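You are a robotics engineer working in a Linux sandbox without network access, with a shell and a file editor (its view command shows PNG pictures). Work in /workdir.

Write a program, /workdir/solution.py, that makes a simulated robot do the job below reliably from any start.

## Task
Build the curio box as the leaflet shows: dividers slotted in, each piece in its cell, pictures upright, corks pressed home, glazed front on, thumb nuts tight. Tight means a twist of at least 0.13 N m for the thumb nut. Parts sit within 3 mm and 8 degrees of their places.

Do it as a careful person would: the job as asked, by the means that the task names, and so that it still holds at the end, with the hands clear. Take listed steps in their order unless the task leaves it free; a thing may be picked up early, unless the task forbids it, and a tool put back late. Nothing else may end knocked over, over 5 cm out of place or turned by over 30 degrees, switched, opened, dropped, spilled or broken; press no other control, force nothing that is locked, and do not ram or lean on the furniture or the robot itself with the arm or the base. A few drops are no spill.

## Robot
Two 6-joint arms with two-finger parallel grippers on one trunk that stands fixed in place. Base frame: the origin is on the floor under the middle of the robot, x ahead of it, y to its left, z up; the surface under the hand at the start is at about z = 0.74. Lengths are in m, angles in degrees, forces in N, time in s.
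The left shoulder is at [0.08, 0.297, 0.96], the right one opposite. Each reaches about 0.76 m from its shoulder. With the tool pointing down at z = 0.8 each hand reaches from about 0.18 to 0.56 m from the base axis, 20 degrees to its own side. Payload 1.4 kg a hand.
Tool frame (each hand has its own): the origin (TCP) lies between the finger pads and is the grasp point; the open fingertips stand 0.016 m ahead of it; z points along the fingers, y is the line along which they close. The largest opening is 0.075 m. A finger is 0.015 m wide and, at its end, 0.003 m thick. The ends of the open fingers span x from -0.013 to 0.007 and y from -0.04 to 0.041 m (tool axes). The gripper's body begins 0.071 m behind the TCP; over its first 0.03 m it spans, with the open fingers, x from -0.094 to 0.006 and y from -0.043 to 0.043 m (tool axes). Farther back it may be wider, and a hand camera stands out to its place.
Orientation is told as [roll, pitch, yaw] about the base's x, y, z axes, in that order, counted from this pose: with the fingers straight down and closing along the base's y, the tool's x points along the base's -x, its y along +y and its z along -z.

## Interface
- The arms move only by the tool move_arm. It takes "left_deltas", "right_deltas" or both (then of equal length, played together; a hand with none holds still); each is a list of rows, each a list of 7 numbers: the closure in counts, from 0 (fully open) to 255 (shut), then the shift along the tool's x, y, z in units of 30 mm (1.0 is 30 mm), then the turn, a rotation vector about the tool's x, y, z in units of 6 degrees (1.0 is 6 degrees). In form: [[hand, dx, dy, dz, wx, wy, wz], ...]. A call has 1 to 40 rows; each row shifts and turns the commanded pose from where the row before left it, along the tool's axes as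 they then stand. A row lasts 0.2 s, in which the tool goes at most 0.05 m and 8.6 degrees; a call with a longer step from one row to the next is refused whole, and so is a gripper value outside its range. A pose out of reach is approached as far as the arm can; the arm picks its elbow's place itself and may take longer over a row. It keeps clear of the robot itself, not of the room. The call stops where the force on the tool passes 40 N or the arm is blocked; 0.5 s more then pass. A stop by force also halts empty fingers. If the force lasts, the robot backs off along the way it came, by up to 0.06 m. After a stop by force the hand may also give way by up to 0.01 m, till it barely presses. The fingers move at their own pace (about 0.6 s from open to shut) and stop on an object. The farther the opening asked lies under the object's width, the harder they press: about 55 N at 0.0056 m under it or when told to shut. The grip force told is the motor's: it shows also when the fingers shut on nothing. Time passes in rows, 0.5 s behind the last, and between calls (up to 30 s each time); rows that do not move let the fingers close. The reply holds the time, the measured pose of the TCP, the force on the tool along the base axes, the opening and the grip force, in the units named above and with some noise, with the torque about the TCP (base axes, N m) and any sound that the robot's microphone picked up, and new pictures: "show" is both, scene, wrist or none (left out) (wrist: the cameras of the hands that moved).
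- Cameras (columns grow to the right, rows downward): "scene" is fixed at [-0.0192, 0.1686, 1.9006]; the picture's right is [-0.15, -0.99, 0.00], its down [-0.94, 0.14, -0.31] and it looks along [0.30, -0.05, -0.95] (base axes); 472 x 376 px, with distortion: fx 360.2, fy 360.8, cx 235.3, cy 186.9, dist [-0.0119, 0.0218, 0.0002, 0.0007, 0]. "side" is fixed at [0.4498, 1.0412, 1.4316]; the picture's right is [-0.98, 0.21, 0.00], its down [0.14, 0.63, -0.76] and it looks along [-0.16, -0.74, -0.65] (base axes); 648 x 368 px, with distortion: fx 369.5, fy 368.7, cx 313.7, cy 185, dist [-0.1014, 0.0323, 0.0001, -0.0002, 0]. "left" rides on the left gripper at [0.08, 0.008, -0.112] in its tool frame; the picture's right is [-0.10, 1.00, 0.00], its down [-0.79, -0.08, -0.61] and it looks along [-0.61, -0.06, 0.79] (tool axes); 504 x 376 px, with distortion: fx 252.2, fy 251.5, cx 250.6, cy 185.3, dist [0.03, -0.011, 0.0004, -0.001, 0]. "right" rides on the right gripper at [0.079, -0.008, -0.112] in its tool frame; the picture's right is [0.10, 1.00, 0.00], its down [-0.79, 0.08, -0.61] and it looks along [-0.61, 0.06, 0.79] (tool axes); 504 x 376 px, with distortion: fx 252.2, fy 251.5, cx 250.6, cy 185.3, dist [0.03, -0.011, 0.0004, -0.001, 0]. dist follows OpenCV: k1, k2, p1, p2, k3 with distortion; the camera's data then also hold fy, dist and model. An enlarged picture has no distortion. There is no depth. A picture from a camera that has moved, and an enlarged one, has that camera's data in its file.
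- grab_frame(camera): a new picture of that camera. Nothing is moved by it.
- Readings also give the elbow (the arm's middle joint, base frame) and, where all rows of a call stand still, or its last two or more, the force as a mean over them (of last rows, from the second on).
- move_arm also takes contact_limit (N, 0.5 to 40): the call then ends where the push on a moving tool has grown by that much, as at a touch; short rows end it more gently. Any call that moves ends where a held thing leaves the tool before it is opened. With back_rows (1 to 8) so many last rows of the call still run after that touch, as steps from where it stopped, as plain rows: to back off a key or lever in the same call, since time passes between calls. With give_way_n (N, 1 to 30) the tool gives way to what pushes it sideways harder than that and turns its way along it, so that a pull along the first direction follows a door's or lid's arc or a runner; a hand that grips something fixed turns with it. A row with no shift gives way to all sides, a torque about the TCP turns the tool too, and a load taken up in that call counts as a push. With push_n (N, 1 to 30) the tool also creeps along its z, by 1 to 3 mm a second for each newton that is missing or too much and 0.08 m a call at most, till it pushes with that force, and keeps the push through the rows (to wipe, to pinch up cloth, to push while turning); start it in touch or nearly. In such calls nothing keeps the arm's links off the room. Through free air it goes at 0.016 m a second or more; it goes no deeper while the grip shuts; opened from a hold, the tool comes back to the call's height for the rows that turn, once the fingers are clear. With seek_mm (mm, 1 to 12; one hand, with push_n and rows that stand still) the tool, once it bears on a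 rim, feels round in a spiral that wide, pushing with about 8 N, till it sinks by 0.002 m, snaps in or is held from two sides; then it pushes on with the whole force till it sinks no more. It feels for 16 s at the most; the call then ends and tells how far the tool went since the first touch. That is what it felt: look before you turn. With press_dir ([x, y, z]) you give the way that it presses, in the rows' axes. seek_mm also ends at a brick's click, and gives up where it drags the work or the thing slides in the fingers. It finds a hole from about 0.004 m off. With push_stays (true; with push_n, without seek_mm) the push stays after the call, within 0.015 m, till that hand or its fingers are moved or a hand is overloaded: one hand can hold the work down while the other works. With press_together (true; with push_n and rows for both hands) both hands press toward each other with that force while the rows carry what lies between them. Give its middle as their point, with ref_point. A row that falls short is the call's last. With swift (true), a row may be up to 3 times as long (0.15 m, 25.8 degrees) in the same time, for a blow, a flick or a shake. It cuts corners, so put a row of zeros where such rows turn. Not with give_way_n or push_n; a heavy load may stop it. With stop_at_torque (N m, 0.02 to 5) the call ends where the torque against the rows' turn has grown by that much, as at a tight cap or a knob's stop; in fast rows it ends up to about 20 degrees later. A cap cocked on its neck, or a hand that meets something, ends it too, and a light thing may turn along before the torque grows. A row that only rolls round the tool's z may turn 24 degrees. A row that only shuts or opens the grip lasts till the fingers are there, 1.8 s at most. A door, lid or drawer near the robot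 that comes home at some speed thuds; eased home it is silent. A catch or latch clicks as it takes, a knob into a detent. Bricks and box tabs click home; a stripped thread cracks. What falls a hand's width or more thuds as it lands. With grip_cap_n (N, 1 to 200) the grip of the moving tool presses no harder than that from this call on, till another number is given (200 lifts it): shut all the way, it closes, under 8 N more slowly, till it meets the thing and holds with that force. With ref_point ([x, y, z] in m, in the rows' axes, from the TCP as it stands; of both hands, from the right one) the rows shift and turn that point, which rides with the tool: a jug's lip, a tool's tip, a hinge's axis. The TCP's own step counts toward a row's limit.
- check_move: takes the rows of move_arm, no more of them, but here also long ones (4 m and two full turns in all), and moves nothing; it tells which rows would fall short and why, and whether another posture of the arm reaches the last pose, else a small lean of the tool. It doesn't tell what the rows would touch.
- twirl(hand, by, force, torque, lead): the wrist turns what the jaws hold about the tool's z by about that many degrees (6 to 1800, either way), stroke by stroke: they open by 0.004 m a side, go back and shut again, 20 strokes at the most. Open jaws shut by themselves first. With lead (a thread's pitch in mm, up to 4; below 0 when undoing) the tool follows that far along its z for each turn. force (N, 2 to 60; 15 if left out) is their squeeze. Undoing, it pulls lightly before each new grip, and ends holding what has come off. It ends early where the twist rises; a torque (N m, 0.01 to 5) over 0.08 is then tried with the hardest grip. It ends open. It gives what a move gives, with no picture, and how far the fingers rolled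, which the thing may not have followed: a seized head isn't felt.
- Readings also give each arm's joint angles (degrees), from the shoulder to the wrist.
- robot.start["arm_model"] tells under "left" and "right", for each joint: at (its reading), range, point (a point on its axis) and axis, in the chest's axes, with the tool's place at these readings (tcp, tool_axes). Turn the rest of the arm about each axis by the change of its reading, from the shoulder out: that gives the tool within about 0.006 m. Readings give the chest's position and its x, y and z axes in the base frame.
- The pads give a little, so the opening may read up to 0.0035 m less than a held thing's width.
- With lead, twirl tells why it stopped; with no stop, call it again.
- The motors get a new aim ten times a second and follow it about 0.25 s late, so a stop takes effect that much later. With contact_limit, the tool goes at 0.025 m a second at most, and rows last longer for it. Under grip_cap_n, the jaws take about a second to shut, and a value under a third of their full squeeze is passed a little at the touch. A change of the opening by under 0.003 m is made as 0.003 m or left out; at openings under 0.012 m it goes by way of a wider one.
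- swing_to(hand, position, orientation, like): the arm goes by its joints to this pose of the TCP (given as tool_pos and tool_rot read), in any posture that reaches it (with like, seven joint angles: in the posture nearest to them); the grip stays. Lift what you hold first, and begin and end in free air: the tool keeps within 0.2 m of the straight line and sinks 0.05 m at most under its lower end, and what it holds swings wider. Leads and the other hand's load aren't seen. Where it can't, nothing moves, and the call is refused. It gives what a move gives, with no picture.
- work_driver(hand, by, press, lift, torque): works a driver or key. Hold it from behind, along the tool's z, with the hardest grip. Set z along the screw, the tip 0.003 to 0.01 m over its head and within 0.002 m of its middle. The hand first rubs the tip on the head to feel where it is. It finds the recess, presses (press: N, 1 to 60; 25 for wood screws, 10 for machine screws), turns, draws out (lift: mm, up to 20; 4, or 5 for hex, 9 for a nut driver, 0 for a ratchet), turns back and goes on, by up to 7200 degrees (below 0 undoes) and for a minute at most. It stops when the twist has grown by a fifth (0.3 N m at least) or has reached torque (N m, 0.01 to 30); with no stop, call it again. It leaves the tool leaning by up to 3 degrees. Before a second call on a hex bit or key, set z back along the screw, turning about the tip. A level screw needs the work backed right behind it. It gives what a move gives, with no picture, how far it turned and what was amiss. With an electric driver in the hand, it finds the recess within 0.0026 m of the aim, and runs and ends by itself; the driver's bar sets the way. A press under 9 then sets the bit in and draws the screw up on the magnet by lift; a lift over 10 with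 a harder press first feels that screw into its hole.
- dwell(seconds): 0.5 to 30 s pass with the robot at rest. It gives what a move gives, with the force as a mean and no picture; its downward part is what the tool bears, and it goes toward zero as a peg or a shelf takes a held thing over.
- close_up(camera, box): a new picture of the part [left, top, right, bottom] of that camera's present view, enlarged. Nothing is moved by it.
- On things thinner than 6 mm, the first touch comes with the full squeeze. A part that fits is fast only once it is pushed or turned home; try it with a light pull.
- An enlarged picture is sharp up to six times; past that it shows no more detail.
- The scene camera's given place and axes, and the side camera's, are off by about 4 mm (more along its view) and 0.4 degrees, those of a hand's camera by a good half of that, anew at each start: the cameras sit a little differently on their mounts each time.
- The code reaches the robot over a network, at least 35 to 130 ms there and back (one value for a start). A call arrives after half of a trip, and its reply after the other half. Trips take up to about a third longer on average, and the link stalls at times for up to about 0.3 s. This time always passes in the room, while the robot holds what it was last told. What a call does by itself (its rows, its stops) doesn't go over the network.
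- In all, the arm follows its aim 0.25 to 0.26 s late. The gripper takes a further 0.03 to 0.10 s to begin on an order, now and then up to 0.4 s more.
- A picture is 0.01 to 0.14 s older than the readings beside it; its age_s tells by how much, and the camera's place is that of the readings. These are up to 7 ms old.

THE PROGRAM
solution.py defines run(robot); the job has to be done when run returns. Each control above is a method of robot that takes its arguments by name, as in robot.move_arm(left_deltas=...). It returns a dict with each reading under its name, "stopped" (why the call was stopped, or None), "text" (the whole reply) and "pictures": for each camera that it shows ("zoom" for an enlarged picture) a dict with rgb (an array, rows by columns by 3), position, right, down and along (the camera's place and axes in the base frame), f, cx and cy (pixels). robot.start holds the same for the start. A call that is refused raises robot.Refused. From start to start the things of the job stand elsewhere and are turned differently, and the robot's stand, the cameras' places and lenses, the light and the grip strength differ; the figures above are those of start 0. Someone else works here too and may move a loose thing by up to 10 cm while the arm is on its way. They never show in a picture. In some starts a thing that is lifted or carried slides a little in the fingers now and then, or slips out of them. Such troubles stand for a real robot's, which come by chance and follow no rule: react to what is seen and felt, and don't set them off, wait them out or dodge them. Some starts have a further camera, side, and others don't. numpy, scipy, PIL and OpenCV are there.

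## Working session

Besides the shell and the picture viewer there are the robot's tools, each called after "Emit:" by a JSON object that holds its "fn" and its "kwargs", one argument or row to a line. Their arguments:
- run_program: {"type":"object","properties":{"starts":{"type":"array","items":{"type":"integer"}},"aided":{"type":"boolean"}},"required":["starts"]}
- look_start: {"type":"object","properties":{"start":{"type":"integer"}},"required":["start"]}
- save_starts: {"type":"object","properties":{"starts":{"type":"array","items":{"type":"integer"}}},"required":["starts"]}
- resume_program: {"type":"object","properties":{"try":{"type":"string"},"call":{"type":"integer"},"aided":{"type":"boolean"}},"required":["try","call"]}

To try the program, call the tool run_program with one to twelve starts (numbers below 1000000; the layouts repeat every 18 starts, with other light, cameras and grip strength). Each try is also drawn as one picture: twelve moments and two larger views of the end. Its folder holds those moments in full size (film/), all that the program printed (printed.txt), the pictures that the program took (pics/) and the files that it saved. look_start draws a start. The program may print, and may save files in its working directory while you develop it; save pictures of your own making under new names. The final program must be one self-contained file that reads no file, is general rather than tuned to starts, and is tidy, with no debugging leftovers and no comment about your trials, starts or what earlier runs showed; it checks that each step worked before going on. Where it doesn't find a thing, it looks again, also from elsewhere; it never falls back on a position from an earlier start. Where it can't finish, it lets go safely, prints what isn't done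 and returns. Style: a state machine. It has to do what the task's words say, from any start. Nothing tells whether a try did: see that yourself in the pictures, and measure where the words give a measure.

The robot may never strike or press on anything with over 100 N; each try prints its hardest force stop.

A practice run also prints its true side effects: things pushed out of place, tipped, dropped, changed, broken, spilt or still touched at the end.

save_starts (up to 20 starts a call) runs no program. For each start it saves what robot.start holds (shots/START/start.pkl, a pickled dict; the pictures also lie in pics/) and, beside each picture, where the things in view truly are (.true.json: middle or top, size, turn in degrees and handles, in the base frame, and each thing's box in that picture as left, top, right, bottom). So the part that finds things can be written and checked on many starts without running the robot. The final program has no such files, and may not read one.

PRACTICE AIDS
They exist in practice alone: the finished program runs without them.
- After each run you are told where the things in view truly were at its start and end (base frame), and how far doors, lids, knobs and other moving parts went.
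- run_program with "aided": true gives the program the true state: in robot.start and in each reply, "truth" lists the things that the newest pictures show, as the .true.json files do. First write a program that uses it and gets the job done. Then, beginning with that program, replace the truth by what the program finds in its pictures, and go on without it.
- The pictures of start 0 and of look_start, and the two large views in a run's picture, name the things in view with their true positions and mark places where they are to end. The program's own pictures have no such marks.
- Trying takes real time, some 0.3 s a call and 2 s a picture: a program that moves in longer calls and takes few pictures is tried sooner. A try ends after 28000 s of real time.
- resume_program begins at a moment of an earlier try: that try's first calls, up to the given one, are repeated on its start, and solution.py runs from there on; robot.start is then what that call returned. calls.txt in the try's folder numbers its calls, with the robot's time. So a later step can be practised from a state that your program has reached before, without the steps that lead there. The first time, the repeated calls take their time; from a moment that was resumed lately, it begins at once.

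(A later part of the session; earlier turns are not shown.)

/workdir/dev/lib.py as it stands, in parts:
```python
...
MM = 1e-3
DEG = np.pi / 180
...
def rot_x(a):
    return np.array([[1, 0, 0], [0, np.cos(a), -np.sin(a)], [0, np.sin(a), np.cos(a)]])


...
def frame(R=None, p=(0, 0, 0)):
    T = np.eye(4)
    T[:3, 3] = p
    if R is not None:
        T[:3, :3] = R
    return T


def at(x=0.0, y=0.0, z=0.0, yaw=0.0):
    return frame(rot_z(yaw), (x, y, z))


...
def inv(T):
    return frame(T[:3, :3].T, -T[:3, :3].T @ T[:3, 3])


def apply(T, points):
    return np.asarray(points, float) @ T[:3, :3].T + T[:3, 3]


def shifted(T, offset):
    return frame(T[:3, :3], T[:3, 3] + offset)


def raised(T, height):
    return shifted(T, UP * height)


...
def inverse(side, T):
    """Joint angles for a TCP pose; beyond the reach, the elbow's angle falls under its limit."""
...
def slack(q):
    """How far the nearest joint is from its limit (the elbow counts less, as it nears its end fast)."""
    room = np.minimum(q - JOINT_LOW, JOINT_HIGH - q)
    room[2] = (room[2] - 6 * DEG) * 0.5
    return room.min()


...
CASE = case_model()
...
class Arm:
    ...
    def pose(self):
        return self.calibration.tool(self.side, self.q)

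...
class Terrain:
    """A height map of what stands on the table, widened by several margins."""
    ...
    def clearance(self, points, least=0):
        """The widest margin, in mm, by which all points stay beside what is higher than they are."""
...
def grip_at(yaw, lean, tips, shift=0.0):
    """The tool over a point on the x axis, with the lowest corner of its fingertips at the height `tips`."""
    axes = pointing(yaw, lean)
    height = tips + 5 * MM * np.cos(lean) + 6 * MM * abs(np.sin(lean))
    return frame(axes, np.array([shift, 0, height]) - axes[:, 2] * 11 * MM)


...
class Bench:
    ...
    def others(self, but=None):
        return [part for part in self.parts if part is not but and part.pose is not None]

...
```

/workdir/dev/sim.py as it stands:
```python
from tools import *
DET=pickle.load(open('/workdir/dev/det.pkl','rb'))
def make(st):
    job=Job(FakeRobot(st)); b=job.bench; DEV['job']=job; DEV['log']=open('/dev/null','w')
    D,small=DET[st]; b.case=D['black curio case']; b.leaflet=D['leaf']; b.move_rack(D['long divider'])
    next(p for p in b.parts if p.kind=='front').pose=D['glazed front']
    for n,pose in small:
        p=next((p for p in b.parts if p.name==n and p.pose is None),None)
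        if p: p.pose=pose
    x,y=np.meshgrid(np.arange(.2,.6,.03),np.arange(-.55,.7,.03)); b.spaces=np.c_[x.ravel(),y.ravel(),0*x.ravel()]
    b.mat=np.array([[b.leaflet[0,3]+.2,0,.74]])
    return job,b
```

Emit:
{"fn": "run_program", "kwargs": {
  "starts": [1,3,5,7,9,12,16,17,6,13],
  "aided": true
}}

```text
start 1: the program ran to its end; ended at 429 s after 479 calls; force stops 0; side effects: divider stand on the floor; curio cross on the floor; picture: runs/036_start1/film.png
truly, at the start (base frame, m): black curio case middle [0.492, 0.011, 0.769], turned -91.0 degrees; long divider middle [0.685, -0.328, 0.762], turned -99.0 degrees; short divider middle [0.664, -0.244, 0.762], turned -99.0 degrees; short divider middle [0.64, -0.402, 0.762], turned -99.0 degrees; short divider middle [0.618, -0.318, 0.762], turned -99.0 degrees; red pigment jar middle [0.361, -0.478, 0.751], turned 126.0 degrees; blue pigment jar middle [0.368, 0.02, 0.751], turned -31.0 degrees; green pigment jar middle [0.338, -0.392, 0.751], turned 176.0 degrees; red cotton reel middle [0.518, -0.185, 0.755], turned 83.0 degrees; black cotton reel middle [0.354, -0.227, 0.755], turned -13.0 degrees; fish picture block middle [0.465, -0.173, 0.753], turned 86.0 degrees; bee picture block middle [0.499, -0.348, 0.753], turned -162.0 degrees; watch picture block middle [0.42, -0.24, 0.753], turned -70.0 degrees; glazed front middle [0.434, 0.337, 0.753], turned -87.0 degrees; cork stopper middle [0.518, -0.278, 0.748], turned -124.0 degrees; cork stopper middle [0.41, -0.358, 0.748], turned 156.0 degrees
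truly, at the end (base frame, m): black curio case middle [0.491, 0.008, 0.769], turned -90.0 degrees; long divider middle [0.491, 0.009, 0.764], turned -90.0 degrees; short divider middle [0.222, -0.016, 0.047], turned 46.0 degrees; short divider middle [0.582, 0.221, 0.001], turned -125.0 degrees; short divider middle [0.459, -0.046, 0.761], turned -93.0 degrees; red pigment jar middle [0.361, -0.478, 0.751], turned 126.0 degrees; blue pigment jar middle [0.376, 0.023, 0.751], turned 8.0 degrees; green pigment jar middle [0.338, -0.392, 0.751], turned 176.0 degrees; red cotton reel middle [0.518, -0.185, 0.755], turned 83.0 degrees; black cotton reel middle [0.354, -0.227, 0.755], turned -13.0 degrees; fish picture block middle [0.465, -0.173, 0.753], turned 86.0 degrees; bee picture block middle [0.499, -0.348, 0.753], turned -162.0 degrees; watch picture block middle [0.42, -0.24, 0.753], turned -70.0 degrees; glazed front middle [0.434, 0.337, 0.753], turned -87.0 degrees; cork stopper middle [0.518, -0.278, 0.748], turned -124.0 degrees; cork stopper middle [0.41, -0.358, 0.748], turned 156.0 degrees
long divider: the left arm stopped: stopped in row 15 (left hand): the arm was blocked; the commanded pose is now the measured one
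long divider: the left arm stopped: it fell short
long divider: the left arm stopped: it fell short
long divider: the left arm stopped: it fell short
long divider: the left arm stopped: it fell short
long divider: it doesn't go in
long divider: the left arm stopped: it fell short
short divider: it doesn't go in
short divider: the left arm stopped: it fell short
short divider: the right arm stopped: it fell short
short divider: the left arm stopped: it fell short
short divider: the right arm stopped: it fell short
short divider: the left arm stopped: it fell short
short divider: the right arm stopped: stopped in row 7 (right hand): the held thing left the tool; the commanded pose is now the measured one
short divider: the left arm stopped: it fell short
short divider: the rack isn't found
short divider: the rack isn't found
short divider: the rack isn't found
Not done: short divider, short divider, short divider

start 3: the program ran to its end; ended at 226 s after 239 calls; force stops 1, the hardest at 40 N; side effects: curio case on the floor; curio long on the floor; curio cross on the floor; curio cross is still touched; curio leaflet is still touched; picture: runs/036_start3/film.png
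truly, at the start (base frame, m): black curio case middle [0.453, 0.036, 0.769], turned -97.0 degrees; long divider middle [0.645, -0.341, 0.762], turned -90.0 degrees; short divider middle [0.611, -0.261, 0.762], turned -90.0 degrees; short divider middle [0.611, -0.421, 0.762], turned -90.0 degrees; short divider middle [0.577, -0.342, 0.762], turned -90.0 degrees; red pigment jar middle [0.383, -0.154, 0.751], turned 0.0 degrees; blue pigment jar middle [0.438, -0.166, 0.751], turned -58.0 degrees; green pigment jar middle [0.451, -0.406, 0.751], turned 170.0 degrees; red cotton reel middle [0.497, -0.222, 0.755], turned -67.0 degrees; black cotton reel middle [0.493, -0.154, 0.755], turned 38.0 degrees; fish picture block middle [0.723, -0.283, 0.753], turned -20.0 degrees; bee picture block middle [0.426, -0.33, 0.753], turned 118.0 degrees; watch picture block middle [0.484, -0.348, 0.753], turned -178.0 degrees; glazed front middle [0.426, 0.37, 0.753], turned -92.0 degrees; cork stopper middle [0.386, -0.21, 0.748], turned 67.0 degrees; cork stopper middle [0.328, -0.079, 0.748], turned -18.0 degrees
truly, at the end (base frame, m): black curio case middle [0.173, 0.249, 0.045], turned -34.0 degrees; long divider middle [0.171, 0.245, 0.018], turned 147.0 degrees; short divider middle [0.434, 0.081, 0.765], turned -25.0 degrees; short divider middle [0.514, 0.031, 0.912], turned -17.0 degrees; short divider middle [0.118, 0.28, 0.017], turned -123.0 degrees; red pigment jar middle [0.383, -0.154, 0.751], turned 0.0 degrees; blue pigment jar middle [0.438, -0.166, 0.751], turned -58.0 degrees; green pigment jar middle [0.451, -0.406, 0.751], turned 170.0 degrees; red cotton reel middle [0.497, -0.222, 0.755], turned -67.0 degrees; black cotton reel middle [0.493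, -0.154, 0.755], turned 38.0 degrees; fish picture block middle [0.723, -0.283, 0.753], turned -20.0 degrees; bee picture block middle [0.426, -0.33, 0.753], turned 118.0 degrees; watch picture block middle [0.484, -0.348, 0.753], turned -178.0 degrees; glazed front middle [0.393, 0.407, 0.753], turned -106.0 degrees; cork stopper middle [0.386, -0.21, 0.748], turned 67.0 degrees; cork stopper middle [0.325, -0.079, 0.748], turned -7.0 degrees
short divider: the hand's camera doesn't show the case where it was
short divider: the hand's camera doesn't show the case where it was
short divider: the hand's camera doesn't show the case where it was
short divider: the hand's camera doesn't show the case where it was
short divider: the hand's camera doesn't show the case where it was
short divider: the hand's camera doesn't show the case where it was
short divider: the hand's camera doesn't show the case where it was
short divider: the hand's camera doesn't show the case where it was
short divider: the hand's camera doesn't show the case where it was
short divider: the hand's camera doesn't show the case where it was
short divider: the hand's camera doesn't show the case where it was
short divider: the right arm stopped: stopped in row 4 (right hand): the force on the tool passed its limit at 40 N (the readings are from after the stop); the commanded pose is now the measured one
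Not done: short divider, short divider

start 5: the program ran to its end; ended at 139 s after 244 calls; force stops 0; side effects: none; picture: runs/036_start5/film.png
truly, at the start (base frame, m): black curio case middle [0.498, 0.091, 0.769], turned -90.0 degrees; long divider middle [0.642, -0.26, 0.762], turned -89.0 degrees; short divider middle [0.606, -0.181, 0.762], turned -89.0 degrees; short divider middle [0.609, -0.341, 0.762], turned -89.0 degrees; short divider middle [0.574, -0.261, 0.762], turned -89.0 degrees; red pigment jar middle [0.461, -0.345, 0.751], turned 47.0 degrees; blue pigment jar middle [0.362, 0.075, 0.751], turned 46.0 degrees; green pigment jar middle [0.751, -0.175, 0.751], turned -155.0 degrees; red cotton reel middle [0.39, -0.249, 0.755], turned 129.0 degrees; black cotton reel middle [0.362, -0.371, 0.755], turned -178.0 degrees; fish picture block middle [0.359, -0.009, 0.753], turned 78.0 degrees; bee picture block middle [0.7, -0.367, 0.753], turned -109.0 degrees; watch picture block middle [0.467, -0.428, 0.753], turned -23.0 degrees; glazed front middle [0.431, 0.418, 0.753], turned -91.0 degrees; cork stopper middle [0.444, -0.096, 0.748], turned -72.0 degrees; cork stopper middle [0.384, -0.316, 0.748], turned -100.0 degrees
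truly, at the end (base frame, m): black curio case middle [0.498, 0.091, 0.769], turned -90.0 degrees; long divider middle [0.605, -0.228, 0.781], turned -98.0 degrees; short divider middle [0.627, -0.132, 0.763], turned -90.0 degrees; short divider middle [0.625, -0.292, 0.762], turned -90.0 degrees; short divider middle [0.592, -0.212, 0.762], turned -90.0 degrees; red pigment jar middle [0.461, -0.345, 0.751], turned 47.0 degrees; blue pigment jar middle [0.362, 0.075, 0.751], turned 46.0 degrees; green pigment jar middle [0.751, -0.175, 0.751], turned -155.0 degrees; red cotton reel middle [0.39, -0.249, 0.755], turned 129.0 degrees; black cotton reel middle [0.362, -0.371, 0.755], turned -178.0 degrees; fish picture block middle [0.359, -0.009, 0.753], turned 78.0 degrees; bee picture block middle [0.7, -0.367, 0.753], turned -109.0 degrees; watch picture block middle [0.467, -0.428, 0.753], turned -23.0 degrees; glazed front middle [0.431, 0.418, 0.753], turned -91.0 degrees; cork stopper middle [0.444, -0.096, 0.748], turned -72.0 degrees; cork stopper middle [0.384, -0.316, 0.748], turned -100.0 degrees
long divider: the right arm stopped: stopped in row 7 (right hand): the held thing left the tool; the commanded pose is now the measured one
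Not done: long divider, short divider, short divider, short divider, green jar

start 7: the program ran to its end; ended at 245 s after 263 calls; force stops 0; side effects: none; picture: runs/036_start7/film.png
truly, at the start (base frame, m): black curio case middle [0.479, 0.217, 0.769], turned -95.0 degrees; long divider middle [0.655, -0.14, 0.762], turned -90.0 degrees; short divider middle [0.621, -0.06, 0.762], turned -90.0 degrees; short divider middle [0.622, -0.22, 0.762], turned -90.0 degrees; short divider middle [0.587, -0.14, 0.762], turned -90.0 degrees; red pigment jar middle [0.365, -0.069, 0.751], turned 28.0 degrees; blue pigment jar middle [0.346, -0.127, 0.751], turned 101.0 degrees; green pigment jar middle [0.44, -0.015, 0.751], turned -49.0 degrees; red cotton reel middle [0.358, -0.227, 0.755], turned 104.0 degrees; black cotton reel middle [0.341, -0.177, 0.755], turned 132.0 degrees; fish picture block middle [0.518, -0.024, 0.753], turned -41.0 degrees; bee picture block middle [0.423, -0.16, 0.753], turned 23.0 degrees; watch picture block middle [0.414, -0.299, 0.753], turned 20.0 degrees; glazed front middle [0.422, 0.538, 0.753], turned -84.0 degrees; cork stopper middle [0.513, -0.256, 0.748], turned 47.0 degrees; cork stopper middle [0.351, 0.342, 0.748], turned 38.0 degrees
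truly, at the end (base frame, m): black curio case middle [0.479, 0.217, 0.769], turned -95.0 degrees; long divider middle [0.479, 0.217, 0.764], turned -95.0 degrees; short divider middle [0.485, 0.281, 0.764], turned -6.0 degrees; short divider middle [0.648, -0.225, 0.762], turned -92.0 degrees; short divider middle [0.618, -0.143, 0.762], turned -92.0 degrees; red pigment jar middle [0.365, -0.069, 0.751], turned 28.0 degrees; blue pigment jar middle [0.346, -0.127, 0.751], turned 101.0 degrees; green pigment jar middle [0.44, -0.015, 0.751], turned -49.0 degrees; red cotton reel middle [0.358, -0.227, 0.755], turned 104.0 degrees; black cotton reel middle [0.341, -0.177, 0.755], turned 132.0 degrees; fish picture block middle [0.518, -0.024, 0.753], turned -41.0 degrees; bee picture block middle [0.423, -0.16, 0.753], turned 23.0 degrees; watch picture block middle [0.414, -0.299, 0.753], turned 20.0 degrees; glazed front middle [0.422, 0.538, 0.753], turned -84.0 degrees; cork stopper middle [0.513, -0.256, 0.748], turned 47.0 degrees; cork stopper middle [0.351, 0.342, 0.748], turned 38.0 degrees
short divider: the left arm stopped: stopped in row 2 (left hand): the held thing left the tool; the commanded pose is now the measured one
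short divider: it is out of reach
short divider: it is out of reach
short divider: it is out of reach
short divider: it is out of reach
Not done: short divider, short divider

start 9: the program ran to its end; ended at 462 s after 497 calls; force stops 0; side effects: none; picture: runs/036_start9/film.png
truly, at the start (base frame, m): black curio case middle [0.481, 0.041, 0.769], turned -93.0 degrees; long divider middle [0.67, -0.317, 0.762], turned -82.0 degrees; short divider middle [0.626, -0.243, 0.762], turned -82.0 degrees; short divider middle [0.647, -0.401, 0.762], turned -82.0 degrees; short divider middle [0.603, -0.326, 0.762], turned -82.0 degrees; red pigment jar middle [0.435, -0.22, 0.751], turned 112.0 degrees; blue pigment jar middle [0.375, -0.282, 0.751], turned -143.0 degrees; green pigment jar middle [0.38, -0.457, 0.751], turned 46.0 degrees; red cotton reel middle [0.319, -0.386, 0.755], turned 46.0 degrees; black cotton reel middle [0.516, -0.352, 0.755], turned -49.0 degrees; fish picture block middle [0.356, -0.158, 0.753], turned -43.0 degrees; bee picture block middle [0.382, -0.372, 0.753], turned -117.0 degrees; watch picture block middle [0.353, -0.075, 0.753], turned 0.0 degrees; glazed front middle [0.44, 0.357, 0.753], turned -94.0 degrees; cork stopper middle [0.484, -0.188, 0.748], turned 72.0 degrees; cork stopper middle [0.354, 0.002, 0.748], turned -158.0 degrees
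truly, at the end (base frame, m): black curio case middle [0.481, 0.041, 0.769], turned -93.0 degrees; long divider middle [0.481, 0.041, 0.764], turned 87.0 degrees; short divider middle [0.399, 0.118, 0.803], turned -3.0 degrees; short divider middle [0.558, 0.109, 0.803], turned -3.0 degrees; short divider middle [0.597, -0.326, 0.741], turned -83.0 degrees; red pigment jar middle [0.435, -0.22, 0.751], turned 112.0 degrees; blue pigment jar middle [0.375, -0.282, 0.751], turned -143.0 degrees; green pigment jar middle [0.38, -0.457, 0.751], turned 46.0 degrees; red cotton reel middle [0.319, -0.386, 0.755], turned 46.0 degrees; black cotton reel middle [0.516, -0.352, 0.755], turned -49.0 degrees; fish picture block middle [0.356, -0.158, 0.753], turned -43.0 degrees; bee picture block middle [0.382, -0.372, 0.753], turned -117.0 degrees; watch picture block middle [0.353, -0.075, 0.753], turned 0.0 degrees; glazed front middle [0.44, 0.357, 0.753], turned -94.0 degrees; cork stopper middle [0.484, -0.188, 0.748], turned 72.0 degrees; cork stopper middle [0.354, 0.002, 0.748], turned -158.0 degrees
short divider: it doesn't go in
short divider: it doesn't go in
short divider: it doesn't go in
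Not done: short divider, short divider, short divider

start 12: the program ran to its end; ended at 381 s after 333 calls; force stops 3, the hardest at 40 N; side effects: none; picture: runs/036_start12/film.png
truly, at the start (base frame, m): black curio case middle [0.482, 0.132, 0.769], turned -93.0 degrees; long divider middle [0.66, -0.22, 0.762], turned -88.0 degrees; short divider middle [0.624, -0.141, 0.762], turned -88.0 degrees; short divider middle [0.629, -0.301, 0.762], turned -88.0 degrees; short divider middle [0.592, -0.222, 0.762], turned -88.0 degrees; red pigment jar middle [0.416, -0.267, 0.751], turned 21.0 degrees; blue pigment jar middle [0.342, 0.013, 0.751], turned 167.0 degrees; green pigment jar middle [0.401, -0.188, 0.751], turned -118.0 degrees; red cotton reel middle [0.445, -0.322, 0.755], turned -151.0 degrees; black cotton reel middle [0.528, -0.104, 0.755], turned 174.0 degrees; fish picture block middle [0.353, -0.093, 0.753], turned -146.0 degrees; bee picture block middle [0.755, -0.199, 0.753], turned -73.0 degrees; watch picture block middle [0.417, -0.386, 0.753], turned 102.0 degrees; glazed front middle [0.423, 0.454, 0.753], turned -88.0 degrees; cork stopper middle [0.355, 0.109, 0.748], turned -152.0 degrees; cork stopper middle [0.351, -0.216, 0.748], turned -36.0 degrees
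truly, at the end (base frame, m): black curio case middle [0.482, 0.132, 0.769], turned -93.0 degrees; long divider middle [0.482, 0.133, 0.764], turned -93.0 degrees; short divider middle [0.631, -0.143, 0.762], turned -89.0 degrees; short divider middle [0.634, -0.303, 0.762], turned -89.0 degrees; short divider middle [0.6, -0.223, 0.763], turned -89.0 degrees; red pigment jar middle [0.416, -0.267, 0.751], turned 21.0 degrees; blue pigment jar middle [0.342, 0.013, 0.751], turned 167.0 degrees; green pigment jar middle [0.401, -0.188, 0.751], turned -118.0 degrees; red cotton reel middle [0.445, -0.322, 0.755], turned -151.0 degrees; black cotton reel middle [0.528, -0.104, 0.755], turned 174.0 degrees; fish picture block middle [0.353, -0.093, 0.753], turned -146.0 degrees; bee picture block middle [0.755, -0.199, 0.753], turned -73.0 degrees; watch picture block middle [0.417, -0.386, 0.753], turned 102.0 degrees; glazed front middle [0.423, 0.454, 0.753], turned -88.0 degrees; cork stopper middle [0.355, 0.109, 0.748], turned -152.0 degrees; cork stopper middle [0.351, -0.216, 0.748], turned -36.0 degrees
short divider: it hasn't come along
short divider: the right arm stopped: stopped in row 2 (right hand): the force on the tool passed its limit at 40 N (the readings are from after the stop); the commanded pose is now the measured one
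short divider: the right arm stopped: stopped in row 2 (right hand): the force on the tool passed its limit at 40 N (the readings are from after the stop); the commanded pose is now the measured one
short divider: the right arm stopped: stopped in row 2 (right hand): the force on the tool passed its limit at 40 N (the readings are from after the stop); the commanded pose is now the measured one
short divider: it hasn't come along
short divider: it is out of reach
Not done: short divider, short divider, short divider, bee block

start 16: the program ran to its end; ended at 237 s after 248 calls; force stops 0; side effects: none; picture: runs/036_start16/film.png
truly, at the start (base frame, m): black curio case middle [0.485, 0.021, 0.769], turned -84.0 degrees; long divider middle [0.642, -0.321, 0.762], turned -89.0 degrees; short divider middle [0.607, -0.242, 0.762], turned -89.0 degrees; short divider middle [0.609, -0.402, 0.762], turned -89.0 degrees; short divider middle [0.574, -0.322, 0.762], turned -89.0 degrees; red pigment jar middle [0.501, -0.167, 0.751], turned -129.0 degrees; blue pigment jar middle [0.753, -0.404, 0.751], turned 83.0 degrees; green pigment jar middle [0.437, -0.294, 0.751], turned -27.0 degrees; red cotton reel middle [0.418, -0.225, 0.755], turned -122.0 degrees; black cotton reel middle [0.389, -0.337, 0.755], turned -178.0 degrees; fish picture block middle [0.365, -0.052, 0.753], turned 10.0 degrees; bee picture block middle [0.751, -0.232, 0.753], turned -161.0 degrees; watch picture block middle [0.414, -0.399, 0.753], turned -118.0 degrees; glazed front middle [0.44, 0.349, 0.753], turned -86.0 degrees; cork stopper middle [0.362, 0.105, 0.748], turned 36.0 degrees; cork stopper middle [0.37, -0.108, 0.748], turned 19.0 degrees
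truly, at the end (base frame, m): black curio case middle [0.485, 0.021, 0.769], turned -84.0 degrees; long divider middle [0.642, -0.321, 0.762], turned -89.0 degrees; short divider middle [0.607, -0.242, 0.762], turned -89.0 degrees; short divider middle [0.609, -0.402, 0.762], turned -89.0 degrees; short divider middle [0.574, -0.322, 0.762], turned -89.0 degrees; red pigment jar middle [0.501, -0.167, 0.751], turned -129.0 degrees; blue pigment jar middle [0.753, -0.404, 0.751], turned 83.0 degrees; green pigment jar middle [0.437, -0.294, 0.751], turned -27.0 degrees; red cotton reel middle [0.418, -0.225, 0.755], turned -122.0 degrees; black cotton reel middle [0.389, -0.337, 0.755], turned -178.0 degrees; fish picture block middle [0.365, -0.052, 0.753], turned 10.0 degrees; bee picture block middle [0.751, -0.232, 0.753], turned -161.0 degrees; watch picture block middle [0.414, -0.399, 0.753], turned -118.0 degrees; glazed front middle [0.44, 0.349, 0.753], turned -86.0 degrees; cork stopper middle [0.362, 0.105, 0.748], turned 36.0 degrees; cork stopper middle [0.37, -0.108, 0.748], turned 19.0 degrees
Not done: long divider, short divider, short divider, short divider, blue jar, bee block

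start 17: the program ran to its end; ended at 638 s after 717 calls; force stops 0; side effects: curio cross is still touched; picture: runs/036_start17/film.png
truly, at the start (base frame, m): black curio case middle [0.48, 0.125, 0.769], turned -89.0 degrees; long divider middle [0.651, -0.195, 0.762], turned -90.0 degrees; short divider middle [0.617, -0.115, 0.762], turned -90.0 degrees; short divider middle [0.617, -0.275, 0.762], turned -90.0 degrees; short divider middle [0.583, -0.195, 0.762], turned -90.0 degrees; red pigment jar middle [0.371, -0.031, 0.751], turned 69.0 degrees; blue pigment jar middle [0.366, -0.106, 0.751], turned -175.0 degrees; green pigment jar middle [0.365, 0.03, 0.751], turned 134.0 degrees; red cotton reel middle [0.4, -0.214, 0.755], turned -140.0 degrees; black cotton reel middle [0.48, -0.343, 0.755], turned 164.0 degrees; fish picture block middle [0.716, -0.329, 0.753], turned -158.0 degrees; bee picture block middle [0.454, -0.275, 0.753], turned -103.0 degrees; watch picture block middle [0.755, -0.119, 0.753], turned 147.0 degrees; glazed front middle [0.417, 0.466, 0.753], turned -86.0 degrees; cork stopper middle [0.351, 0.091, 0.748], turned 147.0 degrees; cork stopper middle [0.338, -0.239, 0.748], turned -5.0 degrees
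truly, at the end (base frame, m): black curio case middle [0.479, 0.129, 0.769], turned -90.0 degrees; long divider middle [0.479, 0.129, 0.764], turned -90.0 degrees; short divider middle [0.492, 0.127, 0.814], turned 1.0 degrees; short divider middle [0.66, 0.034, 0.818], turned -17.0 degrees; short divider middle [0.479, 0.193, 0.764], turned -180.0 degrees; red pigment jar middle [0.371, -0.031, 0.751], turned 69.0 degrees; blue pigment jar middle [0.366, -0.106, 0.751], turned -175.0 degrees; green pigment jar middle [0.365, 0.03, 0.751], turned 134.0 degrees; red cotton reel middle [0.4, -0.214, 0.755], turned -140.0 degrees; black cotton reel middle [0.48, -0.343, 0.755], turned 164.0 degrees; fish picture block middle [0.716, -0.329, 0.753], turned -158.0 degrees; bee picture block middle [0.454, -0.275, 0.753], turned -103.0 degrees; watch picture block middle [0.777, -0.035, 0.753], turned 103.0 degrees; glazed front middle [0.417, 0.466, 0.753], turned -86.0 degrees; cork stopper middle [0.351, 0.091, 0.748], turned 147.0 degrees; cork stopper middle [0.338, -0.239, 0.748], turned -5.0 degrees
short divider: the hand's camera doesn't show the case where it was
short divider: it doesn't go in
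short divider: it doesn't go in
short divider: it doesn't go in
short divider: it doesn't go in
short divider: it doesn't go in
short divider: it doesn't go in
short divider: it doesn't go in
short divider: it doesn't go in

start 6: the program ran to its end; ended at 37 s after 167 calls; force stops 0; side effects: none; picture: runs/036_start6/film.png
truly, at the start (base frame, m): black curio case middle [0.343, 0.214, 0.769], turned -85.0 degrees; long divider middle [0.501, -0.095, 0.762], turned -90.0 degrees; short divider middle [0.467, -0.015, 0.762], turned -90.0 degrees; short divider middle [0.467, -0.175, 0.762], turned -90.0 degrees; short divider middle [0.433, -0.095, 0.762], turned -90.0 degrees; red pigment jar middle [0.377, 0.028, 0.751], turned 142.0 degrees; blue pigment jar middle [0.327, -0.203, 0.751], turned 104.0 degrees; green pigment jar middle [0.327, -0.024, 0.751], turned 175.0 degrees; red cotton reel middle [0.241, -0.226, 0.755], turned -54.0 degrees; black cotton reel middle [0.279, -0.134, 0.755], turned -147.0 degrees; fish picture block middle [0.595, -0.055, 0.753], turned -6.0 degrees; bee picture block middle [0.224, -0.14, 0.753], turned -173.0 degrees; watch picture block middle [0.26, -0.014, 0.753], turned 81.0 degrees; glazed front middle [0.266, 0.565, 0.753], turned -92.0 degrees; cork stopper middle [0.224, 0.138, 0.748], turned 109.0 degrees; cork stopper middle [0.244, 0.035, 0.748], turned 34.0 degrees
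truly, at the end (base frame, m): black curio case middle [0.343, 0.214, 0.769], turned -85.0 degrees; long divider middle [0.501, -0.095, 0.762], turned -90.0 degrees; short divider middle [0.467, -0.015, 0.762], turned -90.0 degrees; short divider middle [0.467, -0.175, 0.762], turned -90.0 degrees; short divider middle [0.433, -0.095, 0.762], turned -90.0 degrees; red pigment jar middle [0.377, 0.028, 0.751], turned 142.0 degrees; blue pigment jar middle [0.327, -0.203, 0.751], turned 104.0 degrees; green pigment jar middle [0.327, -0.024, 0.751], turned 175.0 degrees; red cotton reel middle [0.241, -0.226, 0.755], turned -54.0 degrees; black cotton reel middle [0.279, -0.134, 0.755], turned -147.0 degrees; fish picture block middle [0.595, -0.055, 0.753], turned -6.0 degrees; bee picture block middle [0.224, -0.14, 0.753], turned -173.0 degrees; watch picture block middle [0.26, -0.014, 0.753], turned 81.0 degrees; glazed front middle [0.266, 0.565, 0.753], turned -92.0 degrees; cork stopper middle [0.224, 0.138, 0.748], turned 109.0 degrees; cork stopper middle [0.244, 0.035, 0.748], turned 34.0 degrees

start 13: the program ran to its end; ended at 33 s after 148 calls; force stops 0; side effects: none; picture: runs/036_start13/film.png
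truly, at the start (base frame, m): black curio case middle [0.356, 0.094, 0.769], turned 89.0 degrees; long divider middle [0.469, -0.264, 0.762], turned -91.0 degrees; short divider middle [0.437, -0.183, 0.762], turned -91.0 degrees; short divider middle [0.433, -0.343, 0.762], turned -91.0 degrees; short divider middle [0.401, -0.262, 0.762], turned -91.0 degrees; red pigment jar middle [0.227, -0.252, 0.751], turned -71.0 degrees; blue pigment jar middle [0.193, 0.077, 0.751], turned 59.0 degrees; green pigment jar middle [0.195, -0.312, 0.751], turned -144.0 degrees; red cotton reel middle [0.296, -0.207, 0.755], turned -125.0 degrees; black cotton reel middle [0.539, -0.253, 0.755], turned -1.0 degrees; fish picture block middle [0.326, -0.109, 0.753], turned 56.0 degrees; bee picture block middle [0.278, -0.329, 0.753], turned -49.0 degrees; watch picture block middle [0.579, -0.169, 0.753], turned 68.0 degrees; glazed front middle [0.267, 0.403, 0.753], turned -93.0 degrees; cork stopper middle [0.233, -0.049, 0.748], turned -78.0 degrees; cork stopper middle [0.224, -0.097, 0.748], turned 15.0 degrees
truly, at the end (base frame, m): black curio case middle [0.356, 0.094, 0.769], turned 89.0 degrees; long divider middle [0.469, -0.264, 0.762], turned -91.0 degrees; short divider middle [0.437, -0.183, 0.762], turned -91.0 degrees; short divider middle [0.433, -0.343, 0.762], turned -91.0 degrees; short divider middle [0.401, -0.262, 0.762], turned -91.0 degrees; red pigment jar middle [0.227, -0.252, 0.751], turned -71.0 degrees; blue pigment jar middle [0.193, 0.077, 0.751], turned 59.0 degrees; green pigment jar middle [0.195, -0.312, 0.751], turned -144.0 degrees; red cotton reel middle [0.296, -0.207, 0.755], turned -125.0 degrees; black cotton reel middle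 [0.539, -0.253, 0.755], turned -1.0 degrees; fish picture block middle [0.326, -0.109, 0.753], turned 56.0 degrees; bee picture block middle [0.278, -0.329, 0.753], turned -49.0 degrees; watch picture block middle [0.579, -0.169, 0.753], turned 68.0 degrees; glazed front middle [0.267, 0.403, 0.753], turned -93.0 degrees; cork stopper middle [0.233, -0.049, 0.748], turned -78.0 degrees; cork stopper middle [0.224, -0.097, 0.748], turned 15.0 degrees
```

```bash
cd /workdir; cat > dev/pinch.py <<'EOF'
import sys,re
for st in sys.argv[2:]:
    print('--- start',st); L=open(f'/workdir/runs/{sys.argv[1]}_start{st}/log.txt').read().split('\n'); out=None; route=''; first=None
    for l in L:
        if l.startswith('  route'): route+=l[7:]+';'
        if l.startswith('== choose'): route=''
        if l.startswith('== grip'): out=[l.split(' t ')[0][8:]]; first=None
        elif out is not None:
            T=[(tuple(map(float,m[0].split())),m[1]) for m in re.findall(r'\(\[([-\d. ]+)\] (\d+|None)\)',l)]
            if first is None and T: first=T
            d=''
            if T and first and len(T)==len(first):
                ch=[(tuple(round(a-b) for a,b in zip(t[0],f[0])),t[1]) for t,f in zip(T,first)]; d=' '.join(f'{c[0][0]},{c[0][2]}/{c[1]}' for c in ch if any(c[0]) or c[1]!='0')
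            head=l.split('((')[0].strip()
            if l.startswith('  rack truth'): out.append('   T '+d) if d else None
            elif l.startswith('=='): print('\n'.join(out)); out=None
            else: out.append('  '+head[:90]+' T '+d)
EOF
python3 dev/pinch.py 036 1 9 3 5
```

```text
--- start 1
long divider call 89
  at grip [1.1 0.8 0.6 | -0.1 0.0 0.1] [-1.4 -0.1 0.3] T 
  shut 4.60 53.60 [0.6 1.8 -1.9 | -0.6 0.3 1.0] [-2.2 0.0 3.3] T 
   T -1,2/10 0,1/1 0,1/2 0,1/2
  lift [-1.8 -0.1 -0.5] 5.80 8.00 [-6.1 0.5 1.5] T -1,1/7 0,1/0 0,1/0 1,1/0
  lift [-1.7 -1.7 0.8] 5.80 8.20 [7.7 -0.8 -1.8] T -1,1/7 0,1/0 0,1/0 1,1/0
  lift [-3.0 0.9 5.4] 5.60 5.10 [6.0 -1.3 -2.1] T -2,5/10 -1,3/3 -1,3/3 -1,1/3
  lift [-1.4 2.9 21.5] 5.40 5.00 [-2.7 0.9 -1.8] T -1,20/11 1,1/2 0,1/0 1,1/1
  firm 2.40 T 1,20/24 8,4/6 10,4/5 9,1/6
short divider call 278
  at grip [-1.1 -0.9 -0.5 | 0.1 -0.2 -0.2] [0.9 0.5 0.4] T 
  shut 2.90 9.80 [-1.0 -2.6 2.4 | 0.5 -0.1 -0.5] [2.5 -1.2 2.0] T 
   T 7,0/0 1,1/1 2,1/8
  lift [-0.1 0.8 -1.0] 2.70 9.00 [-4.0 1.6 -1.1] T 5,1/0 -3,1/0 0,1/8
  lift [-8.8 1.5 0.6] 2.50 8.80 [-3.4 0.4 -2.2] T -2,1/0 -14,2/0 -9,1/7
  lift [-6.1 0.6 5.0] 2.70 9.70 [10.0 -2.7 -3.3] T -2,2/1 -11,4/1 -8,4/7
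  lift [-1.8 0.1 20.0] 3.20 7.90 [-2.1 0.1 -3.2] T 1,8/6 -5,19/7 -4,17/6
  firm 1.60 T 3,11/9 -8,23/10 -3,17/12
--- start 9
long divider call 51
  at grip [-1.3 0.6 -0.9 | 0.1 -0.2 0.1] [2.0 -0.1 1.0] T 
  shut 4.30 12.80 [-1.3 -2.4 -0.5 | 0.5 0.3 -0.7] [-1.7 0.1 0.1] T 
   T -2,1/7 -1,1/0 0,1/0 0,1/0
  lift [-2.1 1.2 0.7] 4.30 12.80 [5.2 0.0 -0.4] T -2,1/7 -1,1/0 0,1/0 0,1/0
  lift [-2.3 -0.4 1.3] 4.30 12.70 [-1.7 -0.6 -1.0] T -2,1/8 -1,1/1 0,1/1 -1,1/1
  lift [-3.7 0.9 4.5] 3.90 11.60 [-1.6 0.3 -1.7] T -3,4/10 -2,3/3 -1,3/3 -1,1/3
  lift [-6.5 -0.1 11.1] 3.20 9.10 [-3.5 0.8 -2.7] T -5,11/15 -4,6/10 -4,6/11 -4,1/10
  firm 2.00 T -6,16/19 -5,9/14 -5,9/15 -4,2/15
short divider call 293
  at grip [-0.5 0.1 0.2 | -0.2 -0.2 0.2] [-0.3 0.5 0.7] T 
   T 0,0/6
  shut 2.70 13.30 [-0.3 -6.2 1.1 | 1.1 -0.4 -0.8] [-1.5 0.4 0.1] T 
   T 2,2/2 1,2/2 -2,0/10
  lift [-5.4 -0.5 -1.4] 2.70 12.70 [1.9 -0.3 -1.5] T 2,2/2 1,2/2 -2,0/10
  lift [-4.8 -1.9 -1.5] 2.70 13.20 [-7.5 -0.4 -1.2] T 2,2/1 1,2/1 -1,0/10
  lift [-3.3 2.7 3.9] 2.70 13.50 [7.4 2.3 -4.4] T 4,7/2 3,4/2 0,3/10
  lift [-0.9 1.4 19.3] 2.60 13.00 [0.7 -0.3 -3.4] T 7,23/4 6,20/4 3,19/12
  firm 2.00 T 6,26/7 7,22/7 4,21/13
--- start 3
long divider call 46
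  at grip [-0.6 0.4 -0.7 | -0.1 -0.1 0.1] [-0.7 -0.7 0.4] T 
  shut 4.10 16.00 [-1.1 -3.0 -2.2 | 0.7 0.0 -0.8] [-0.2 -0.2 1.1] T 
   T -2,1/7 0,0/0
  lift [-3.1 -1.2 1.3] 3.90 16.70 [3.5 -1.1 -0.2] T -2,1/7 0,0/0
  lift [-3.1 0.7 2.5] 3.90 16.00 [2.2 -1.9 -1.1] T -2,1/7 0,1/0 0,1/0 0,1/0
  lift [-3.1 -0.1 2.4] 3.90 16.10 [-1.6 -0.1 -1.6] T -2,1/7 0,1/0 0,1/0 0,1/0
  lift [-2.4 -1.0 15.0] 3.80 8.50 [6.4 -1.8 -2.4] T -1,10/10 2,0/0 1,1/2 2,1/1
  firm 2.00 T 0,10/18 5,1/6 5,1/1 6,1/1
short divider call 129
  at grip [0.4 0.1 1.0 | 0.1 0.0 0.1] [-4.1 -0.4 0.3] T 
  shut 2.00 56.10 [0.4 0.2 0.6 | 0.2 0.0 0.0] [-2.9 -0.6 -0.2] T 
short divider call 197
  at grip [0.5 0.2 0.3 | -0.2 0.2 0.1] [-0.3 0.5 0.8] T 
  shut 3.20 6.60 [0.7 -3.5 0.7 | 0.7 0.4 -0.2] [-3.0 0.9 -0.3] T 
   T -1,1/7
  lift [-3.3 -0.2 -0.9] 3.20 6.20 [-8.5 1.9 -2.1] T 0,1/0 -1,1/7
  lift [-3.3 -0.1 0.3] 3.10 6.20 [6.8 -0.7 -0.2] T -2,1/7
  lift [-0.7 0.9 11.3] 3.20 6.00 [11.1 -4.3 -1.6] T 1,0/0 1,8/10
  lift [-1.8 -0.7 16.1] 3.10 5.60 [-6.6 0.6 -2.8] T 1,0/0 1,12/13
  firm 1.80 T 2,0/0 3,14/17
--- start 5
long divider call 54
  at grip [-0.7 -1.2 -0.5 | -0.1 -0.2 -0.0] [0.3 -0.1 0.2] T 
  shut 4.30 11.50 [-1.0 1.1 -0.3 | -0.7 -0.1 0.3] [-1.9 -0.9 2.4] T 
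   T -1,1/4
  lift [-2.5 -0.4 0.6] 4.00 10.00 [3.1 -0.1 1.5] T -2,1/7
  lift [-2.7 0.9 1.4] 4.00 9.70 [0.0 0.1 -1.6] T -2,1/7 0,1/0 0,1/0
  lift [-3.6 -1.7 3.6] 4.00 8.40 [-5.3 -0.1 -1.3] T -3,3/8 0,2/2 0,2/2 -1,1/2
  lift [-3.2 1.5 20.0] 4.00 8.90 [-2.9 0.4 -1.0] T -2,15/11 2,1/2 1,1/2 1,1/2
  firm 4.00 T -2,15/11 1,0/0 1,0/0 0,0/0
```

```bash
cd /workdir; python3 dev/pinch.py 036 7 12 17 | cut -c1-150 | head -70; grep -v "^    kept" runs/036_start16/log.txt | tail -12 | cut -c1-200
```

```text
--- start 7
long divider call 46
  at grip [0.7 -0.7 0.8 | 0.0 -0.2 -0.1] [-7.0 1.4 1.4] T 
  shut 5.10 6.00 [0.4 2.4 1.5 | -0.5 -0.4 0.3] [-1.7 -0.1 0.4] T 
   T -1,1/7 1,0/0
  lift [-1.6 2.0 -1.8] 5.10 5.70 [-1.6 0.1 0.5] T -1,1/7 1,0/0
  lift [-2.7 0.2 1.3] 4.90 4.60 [2.4 0.2 -1.6] T -2,3/9 -1,2/2 -1,2/2 0,1/2
  lift [-4.1 -0.5 14.7] 2.90 9.00 [1.8 -0.1 -1.4] T -1,13/18 2,3/7 4,3/5 4,1/4
  lift [-0.7 0.4 17.8] 3.90 8.80 [-0.5 0.8 -0.7] T 1,13/13 5,0/0 5,0/0 5,0/0
  firm 2.10 T 2,14/21 8,2/7 8,2/7 10,1/2
short divider call 116
  at grip [0.6 -0.8 -0.3 | 0.1 0.2 -0.1] [-3.3 2.8 1.6] T 
   T 0,0/6
  shut 6.00 30.10 [1.3 -1.2 1.3 | 0.1 -0.0 -0.6] [1.1 -0.3 4.0] T 
   T 1,1/10 0,0/6 1,1/0
  lift [-0.2 0.1 -0.8] 6.80 9.60 [-0.1 0.4 -1.0] T 1,1/9 -2,0/1 1,1/1
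  lift [-2.0 0.7 2.5] 6.20 6.50 [4.8 -4.3 -1.2] T 0,4/12 -3,3/4 0,1/4
  lift [-5.5 1.4 6.7] 5.90 5.00 [3.2 -1.7 -2.2] T -4,7/13 -5,4/6 -3,3/7
  lift [-3.0 0.8 15.1] 5.90 5.30 [5.6 -3.7 -2.5] T -2,13/12 -4,5/6 -2,7/7
  firm 2.00 T 5,21/33 11,-1/0 16,0/0
short divider call 200
  at grip [-0.0 -0.2 0.1 | 0.2 0.1 0.1] [-2.4 1.7 -0.8] T 
  shut 8.60 4.20 [-1.8 1.4 1.7 | -0.3 -0.1 0.1] [-4.4 3.5 0.8] T 
   T 3,1/1 3,1/2
  lift [-1.5 -1.4 2.5] 6.20 8.00 [7.1 -6.5 -2.8] T 3,1/1 2,1/9
  lift [-1.2 -0.4 3.0] 5.90 6.30 [-6.6 5.6 -0.5] T 3,0/0 2,1/7
  TEXT 211 stopped in row 2 (left hand): the held thing left the tool; the commanded pose is T 
  TROUBLE short divider the left arm stopped: stopped in row 2 (left hand): the held thing l T 
--- start 12
long divider call 55
  at grip [-0.9 -1.1 -0.1 | 0.0 -0.0 0.1] [-0.4 0.1 0.3] T 
  shut 3.40 14.50 [-0.9 2.7 -0.4 | -0.6 -0.4 0.5] [-0.1 -0.5 1.4] T 
   T -1,1/7 1,0/0
  lift [-2.4 2.6 0.6] 3.40 13.60 [5.2 1.0 -1.6] T -1,1/7 0,1/0 0,1/0 1,1/0
  lift [-2.8 -0.9 3.0] 3.30 13.20 [6.3 0.4 -1.8] T -1,2/8 0,1/1 -1,1/1 0,1/1
  lift [-3.7 -0.3 4.2] 3.20 12.20 [1.2 0.4 -2.8] T -2,4/9 -1,2/2 -1,2/2 0,1/2
  lift [-2.2 1.5 21.5] 3.20 12.20 [4.4 0.4 -1.6] T 0,16/11 2,1/1 1,1/0 2,1/1
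  firm 1.90 T -1,17/17 4,1/1 3,1/1 6,1/5
short divider call 155
  at grip [1.6 -4.3 1.1 | 0.6 0.3 -0.2] [4.4 -3.6 -1.7] T 
   T 0,0/6
  shut 0.00 0.10 [1.2 -0.8 1.0 | 0.1 -0.0 -0.1] [0.4 -2.2 -0.6] T 
   T 0,1/0 0,0/6
  lift [-1.5 0.9 -2.7] 0.00 0.10 [3.2 -3.1 -1.0] T 0,0/6
  lift [-0.6 0.4 6.3] 0.00 0.00 [-1.9 1.8 -1.4] T 0,0/6
  lift [0.2 0.0 11.2] 0.00 0.10 [2.6 -1.8 -1.2] T 0,0/6
  lift [1.6 -0.7 23.5] 0.00 0.10 [4.2 -3.6 -0.6] T 0,0/6
  firm 0.00 T 0,0/6
  TROUBLE short divider it hasn't come along T 
short divider call 266
  TEXT 269 stopped in row 2 (right hand): the force on the tool passed its limit at 40 N (th T 
  TROUBLE short divider the right arm stopped: stopped in row 2 (right hand): the force on t T 
short divider call 295
  at grip [0.6 -1.3 -0.3 | 0.3 0.0 -0.0] [-1.7 1.8 1.3] T 
   T 0,0/6
  shut 0.80 0.00 [-0.1 -0.9 0.8 | -0.0 -0.2 0.3] [-3.1 2.5 1.1] T 
   T 0,0/6
  lift [0.0 0.5 -1.0] 0.80 0.00 [2.3 -2.8 -1.2] T 0,0/7
  lift [-0.8 2.4 3.6] 0.80 0.20 [8.2 -7.7 -3.0] T 0,0/6
  lift [-0.2 0.9 9.2] 0.80 0.00 [0.1 -1.0 -1.2] T 0,0/6
  lift [0.6 -0.1 24.5] 0.80 0.00 [8.0 -7.9 -2.2] T 0,0/6
  firm 0.80 T 0,0/6
  TROUBLE short divider it hasn't come along T 
--- start 17
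long divider call 49
  at grip [0.8 0.8 0.6 | -0.2 -0.0 -0.1] [-0.3 -0.5 0.8] T 
  shut 4.00 21.60 [-0.7 3.2 0.8 | -0.8 -0.1 0.7] [-5.0 -0.8 2.4] T 
   T -2,1/8
  lift [-2.5 -1.2 -1.0] 4.40 21.20 [-6.9 0.7 1.9] T -2,1/8 0,1/0 0,1/0 0,1/0
  lift [-2.9 -0.4 1.5] 4.00 20.90 [3.5 0.6 -0.7] T -2,2/9 0,1/1 0,1/1 0,1/1
== choose long divider call 224 t 208 cpu 48 mem 255
  route [653.5 -302.1] (11.22 right False 20.00 -36.01 24.00)
== approach long divider call 225 t 208 cpu 49 mem 255
  rack 0.22 387 [0.8 11.1 0.4 | 0.0 -0.0 2.5]
== survey long divider call 228 t 218 cpu 49 mem 255
find_case 0.85 0.77 [-1.9 0.1 -0.0 | 0.0 0.0 0.0] [0.0 -0.0 -0.0 | 0.0 0.0 0.0]
assign 15 () [0.8 0.8 0.9]
== choose long divider call 243 t 223 cpu 52 mem 255
  route [653.5 -302.1] (11.22 right False 20.00 -36.01 24.00)
== approach long divider call 244 t 223 cpu 53 mem 255
  rack 0.22 367 [-0.8 11.4 0.4 | 0.0 -0.0 2.6]
== finish long divider call 247 t 233 cpu 54 mem 255
```

View /workdir/runs/036_start3/film.png

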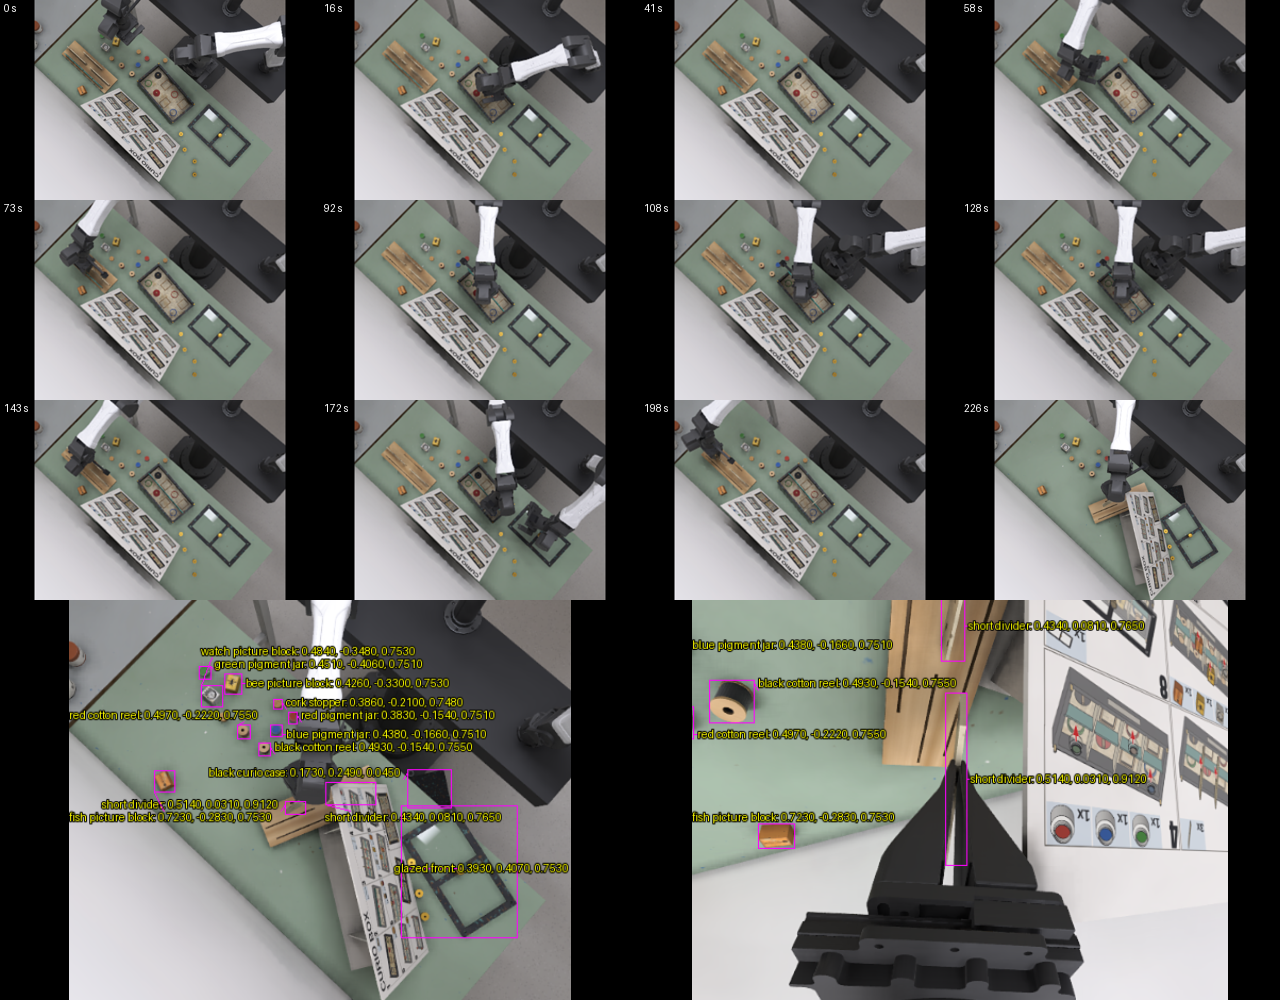

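```bash
cd /workdir/dev; cat > t52.py <<'EOF'
from sim import *
def reachable(arm,pose,half,maxshift,bank):
    best=-1
    for turn in (0,np.pi):
        for lean in np.array([0,15,30,40,48,-15])*DEG:
            for sh in (0,-maxshift*half,maxshift*half):
                for bk in ((-bank,bank) if bank else (0,)):
                    T=pose@at(yaw=turn)@frame(None,[0,0,.03])@frame(rot_x(bk*DEG))@frame(None,[0,0,-.03])@grip_at(0,lean,.022,sh)
                    s=min(slack(inverse(arm.side,T)),slack(inverse(arm.side,raised(T,.045))))
                    if s>3*DEG: return True
    return False
foot=np.array([[x,y,.002] for x in np.linspace(-.1525,.1525,40) for y in np.linspace(-.048,.048,12)])
for st in range(18):
    job,b=make(st); divs=b.parts[:4]; rel=[inv(b.rack)@p.pose for p in divs]
    fixed=Terrain([(b.case,CASE)],b.leaflet,b.mat[0,0]); small=[p for p in b.others() if p.small]; out=[]
    for bank in (0,5):
        opts=[]
        for dx,dy,dth in sorted(itertools.product(np.arange(0,-131,-10),np.arange(-60,61,20),range(-45,46,5)),key=lambda v:np.hypot(v[0],v[1])+1.5*abs(v[2])):
            R=shifted(b.rack,[dx*MM,dy*MM,0])@at(yaw=dth*DEG)
            if not fixed.clearance(apply(R,foot),7): continue
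            hit=[p.name for p in small if (np.abs((inv(R)@p.pose)[:2,3])<np.array([.1525,.048])+(.028 if p.kind=='block' else .018)).all()]
            if any(len(o[3])<=len(hit) for o in opts): continue
            if all(reachable(job.arms[1],R@r,p.points[:,0].max(),.5,bank) for r,p in zip(rel,divs)):
                opts.append((int(dx),int(dy),dth,hit))
                if not hit: break
        out.append(opts)
    print(st,out[0],'|',out[1],flush=True)
EOF
time python3 t52.py
```

```text
0 [(0, 0, 0, [])] | [(0, 0, 0, [])]
1 [(-10, 0, -30, [])] | [(0, 0, -30, [])]
2 [(0, 0, 0, [])] | [(0, 0, 0, [])]
3 [(0, 0, 25, ['red reel']), (-20, 0, -30, [])] | [(0, 0, 20, [])]
4 [(-10, 0, -45, ['bee block']), (-20, 0, -40, [])] | [(-10, 0, -35, [])]
5 [(0, 0, -25, [])] | [(0, 0, -20, [])]
6 [(0, -20, 0, [])] | [(0, -20, 0, [])]
7 [(0, 0, -20, ['cork']), (-10, 0, -15, [])] | [(0, 0, -15, [])]
8 [(0, 0, -5, [])] | [(0, 0, 0, [])]
9 [(0, 0, 25, ['cork']), (0, 0, -40, [])] | [(0, 0, 20, ['cork']), (0, 0, -35, [])]
10 [(0, 0, 0, [])] | [(0, 0, 0, [])]
11 [(0, 0, 0, [])] | [(0, 0, 0, [])]
12 [(0, 0, -25, [])] | [(0, 0, -20, [])]
13 [(0, 0, 0, [])] | [(0, 0, 0, [])]
14 [(-10, 0, 0, [])] | [(0, 0, 0, [])]
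15 [(0, 0, 5, [])] | [(0, 0, 0, [])]
16 [(0, 0, 25, [])] | [(0, 0, 20, [])]
17 [(0, 0, -25, [])] | [(0, 0, -20, [])]
real	0m13.683s
user	0m13.289s
sys	0m0.180s
```

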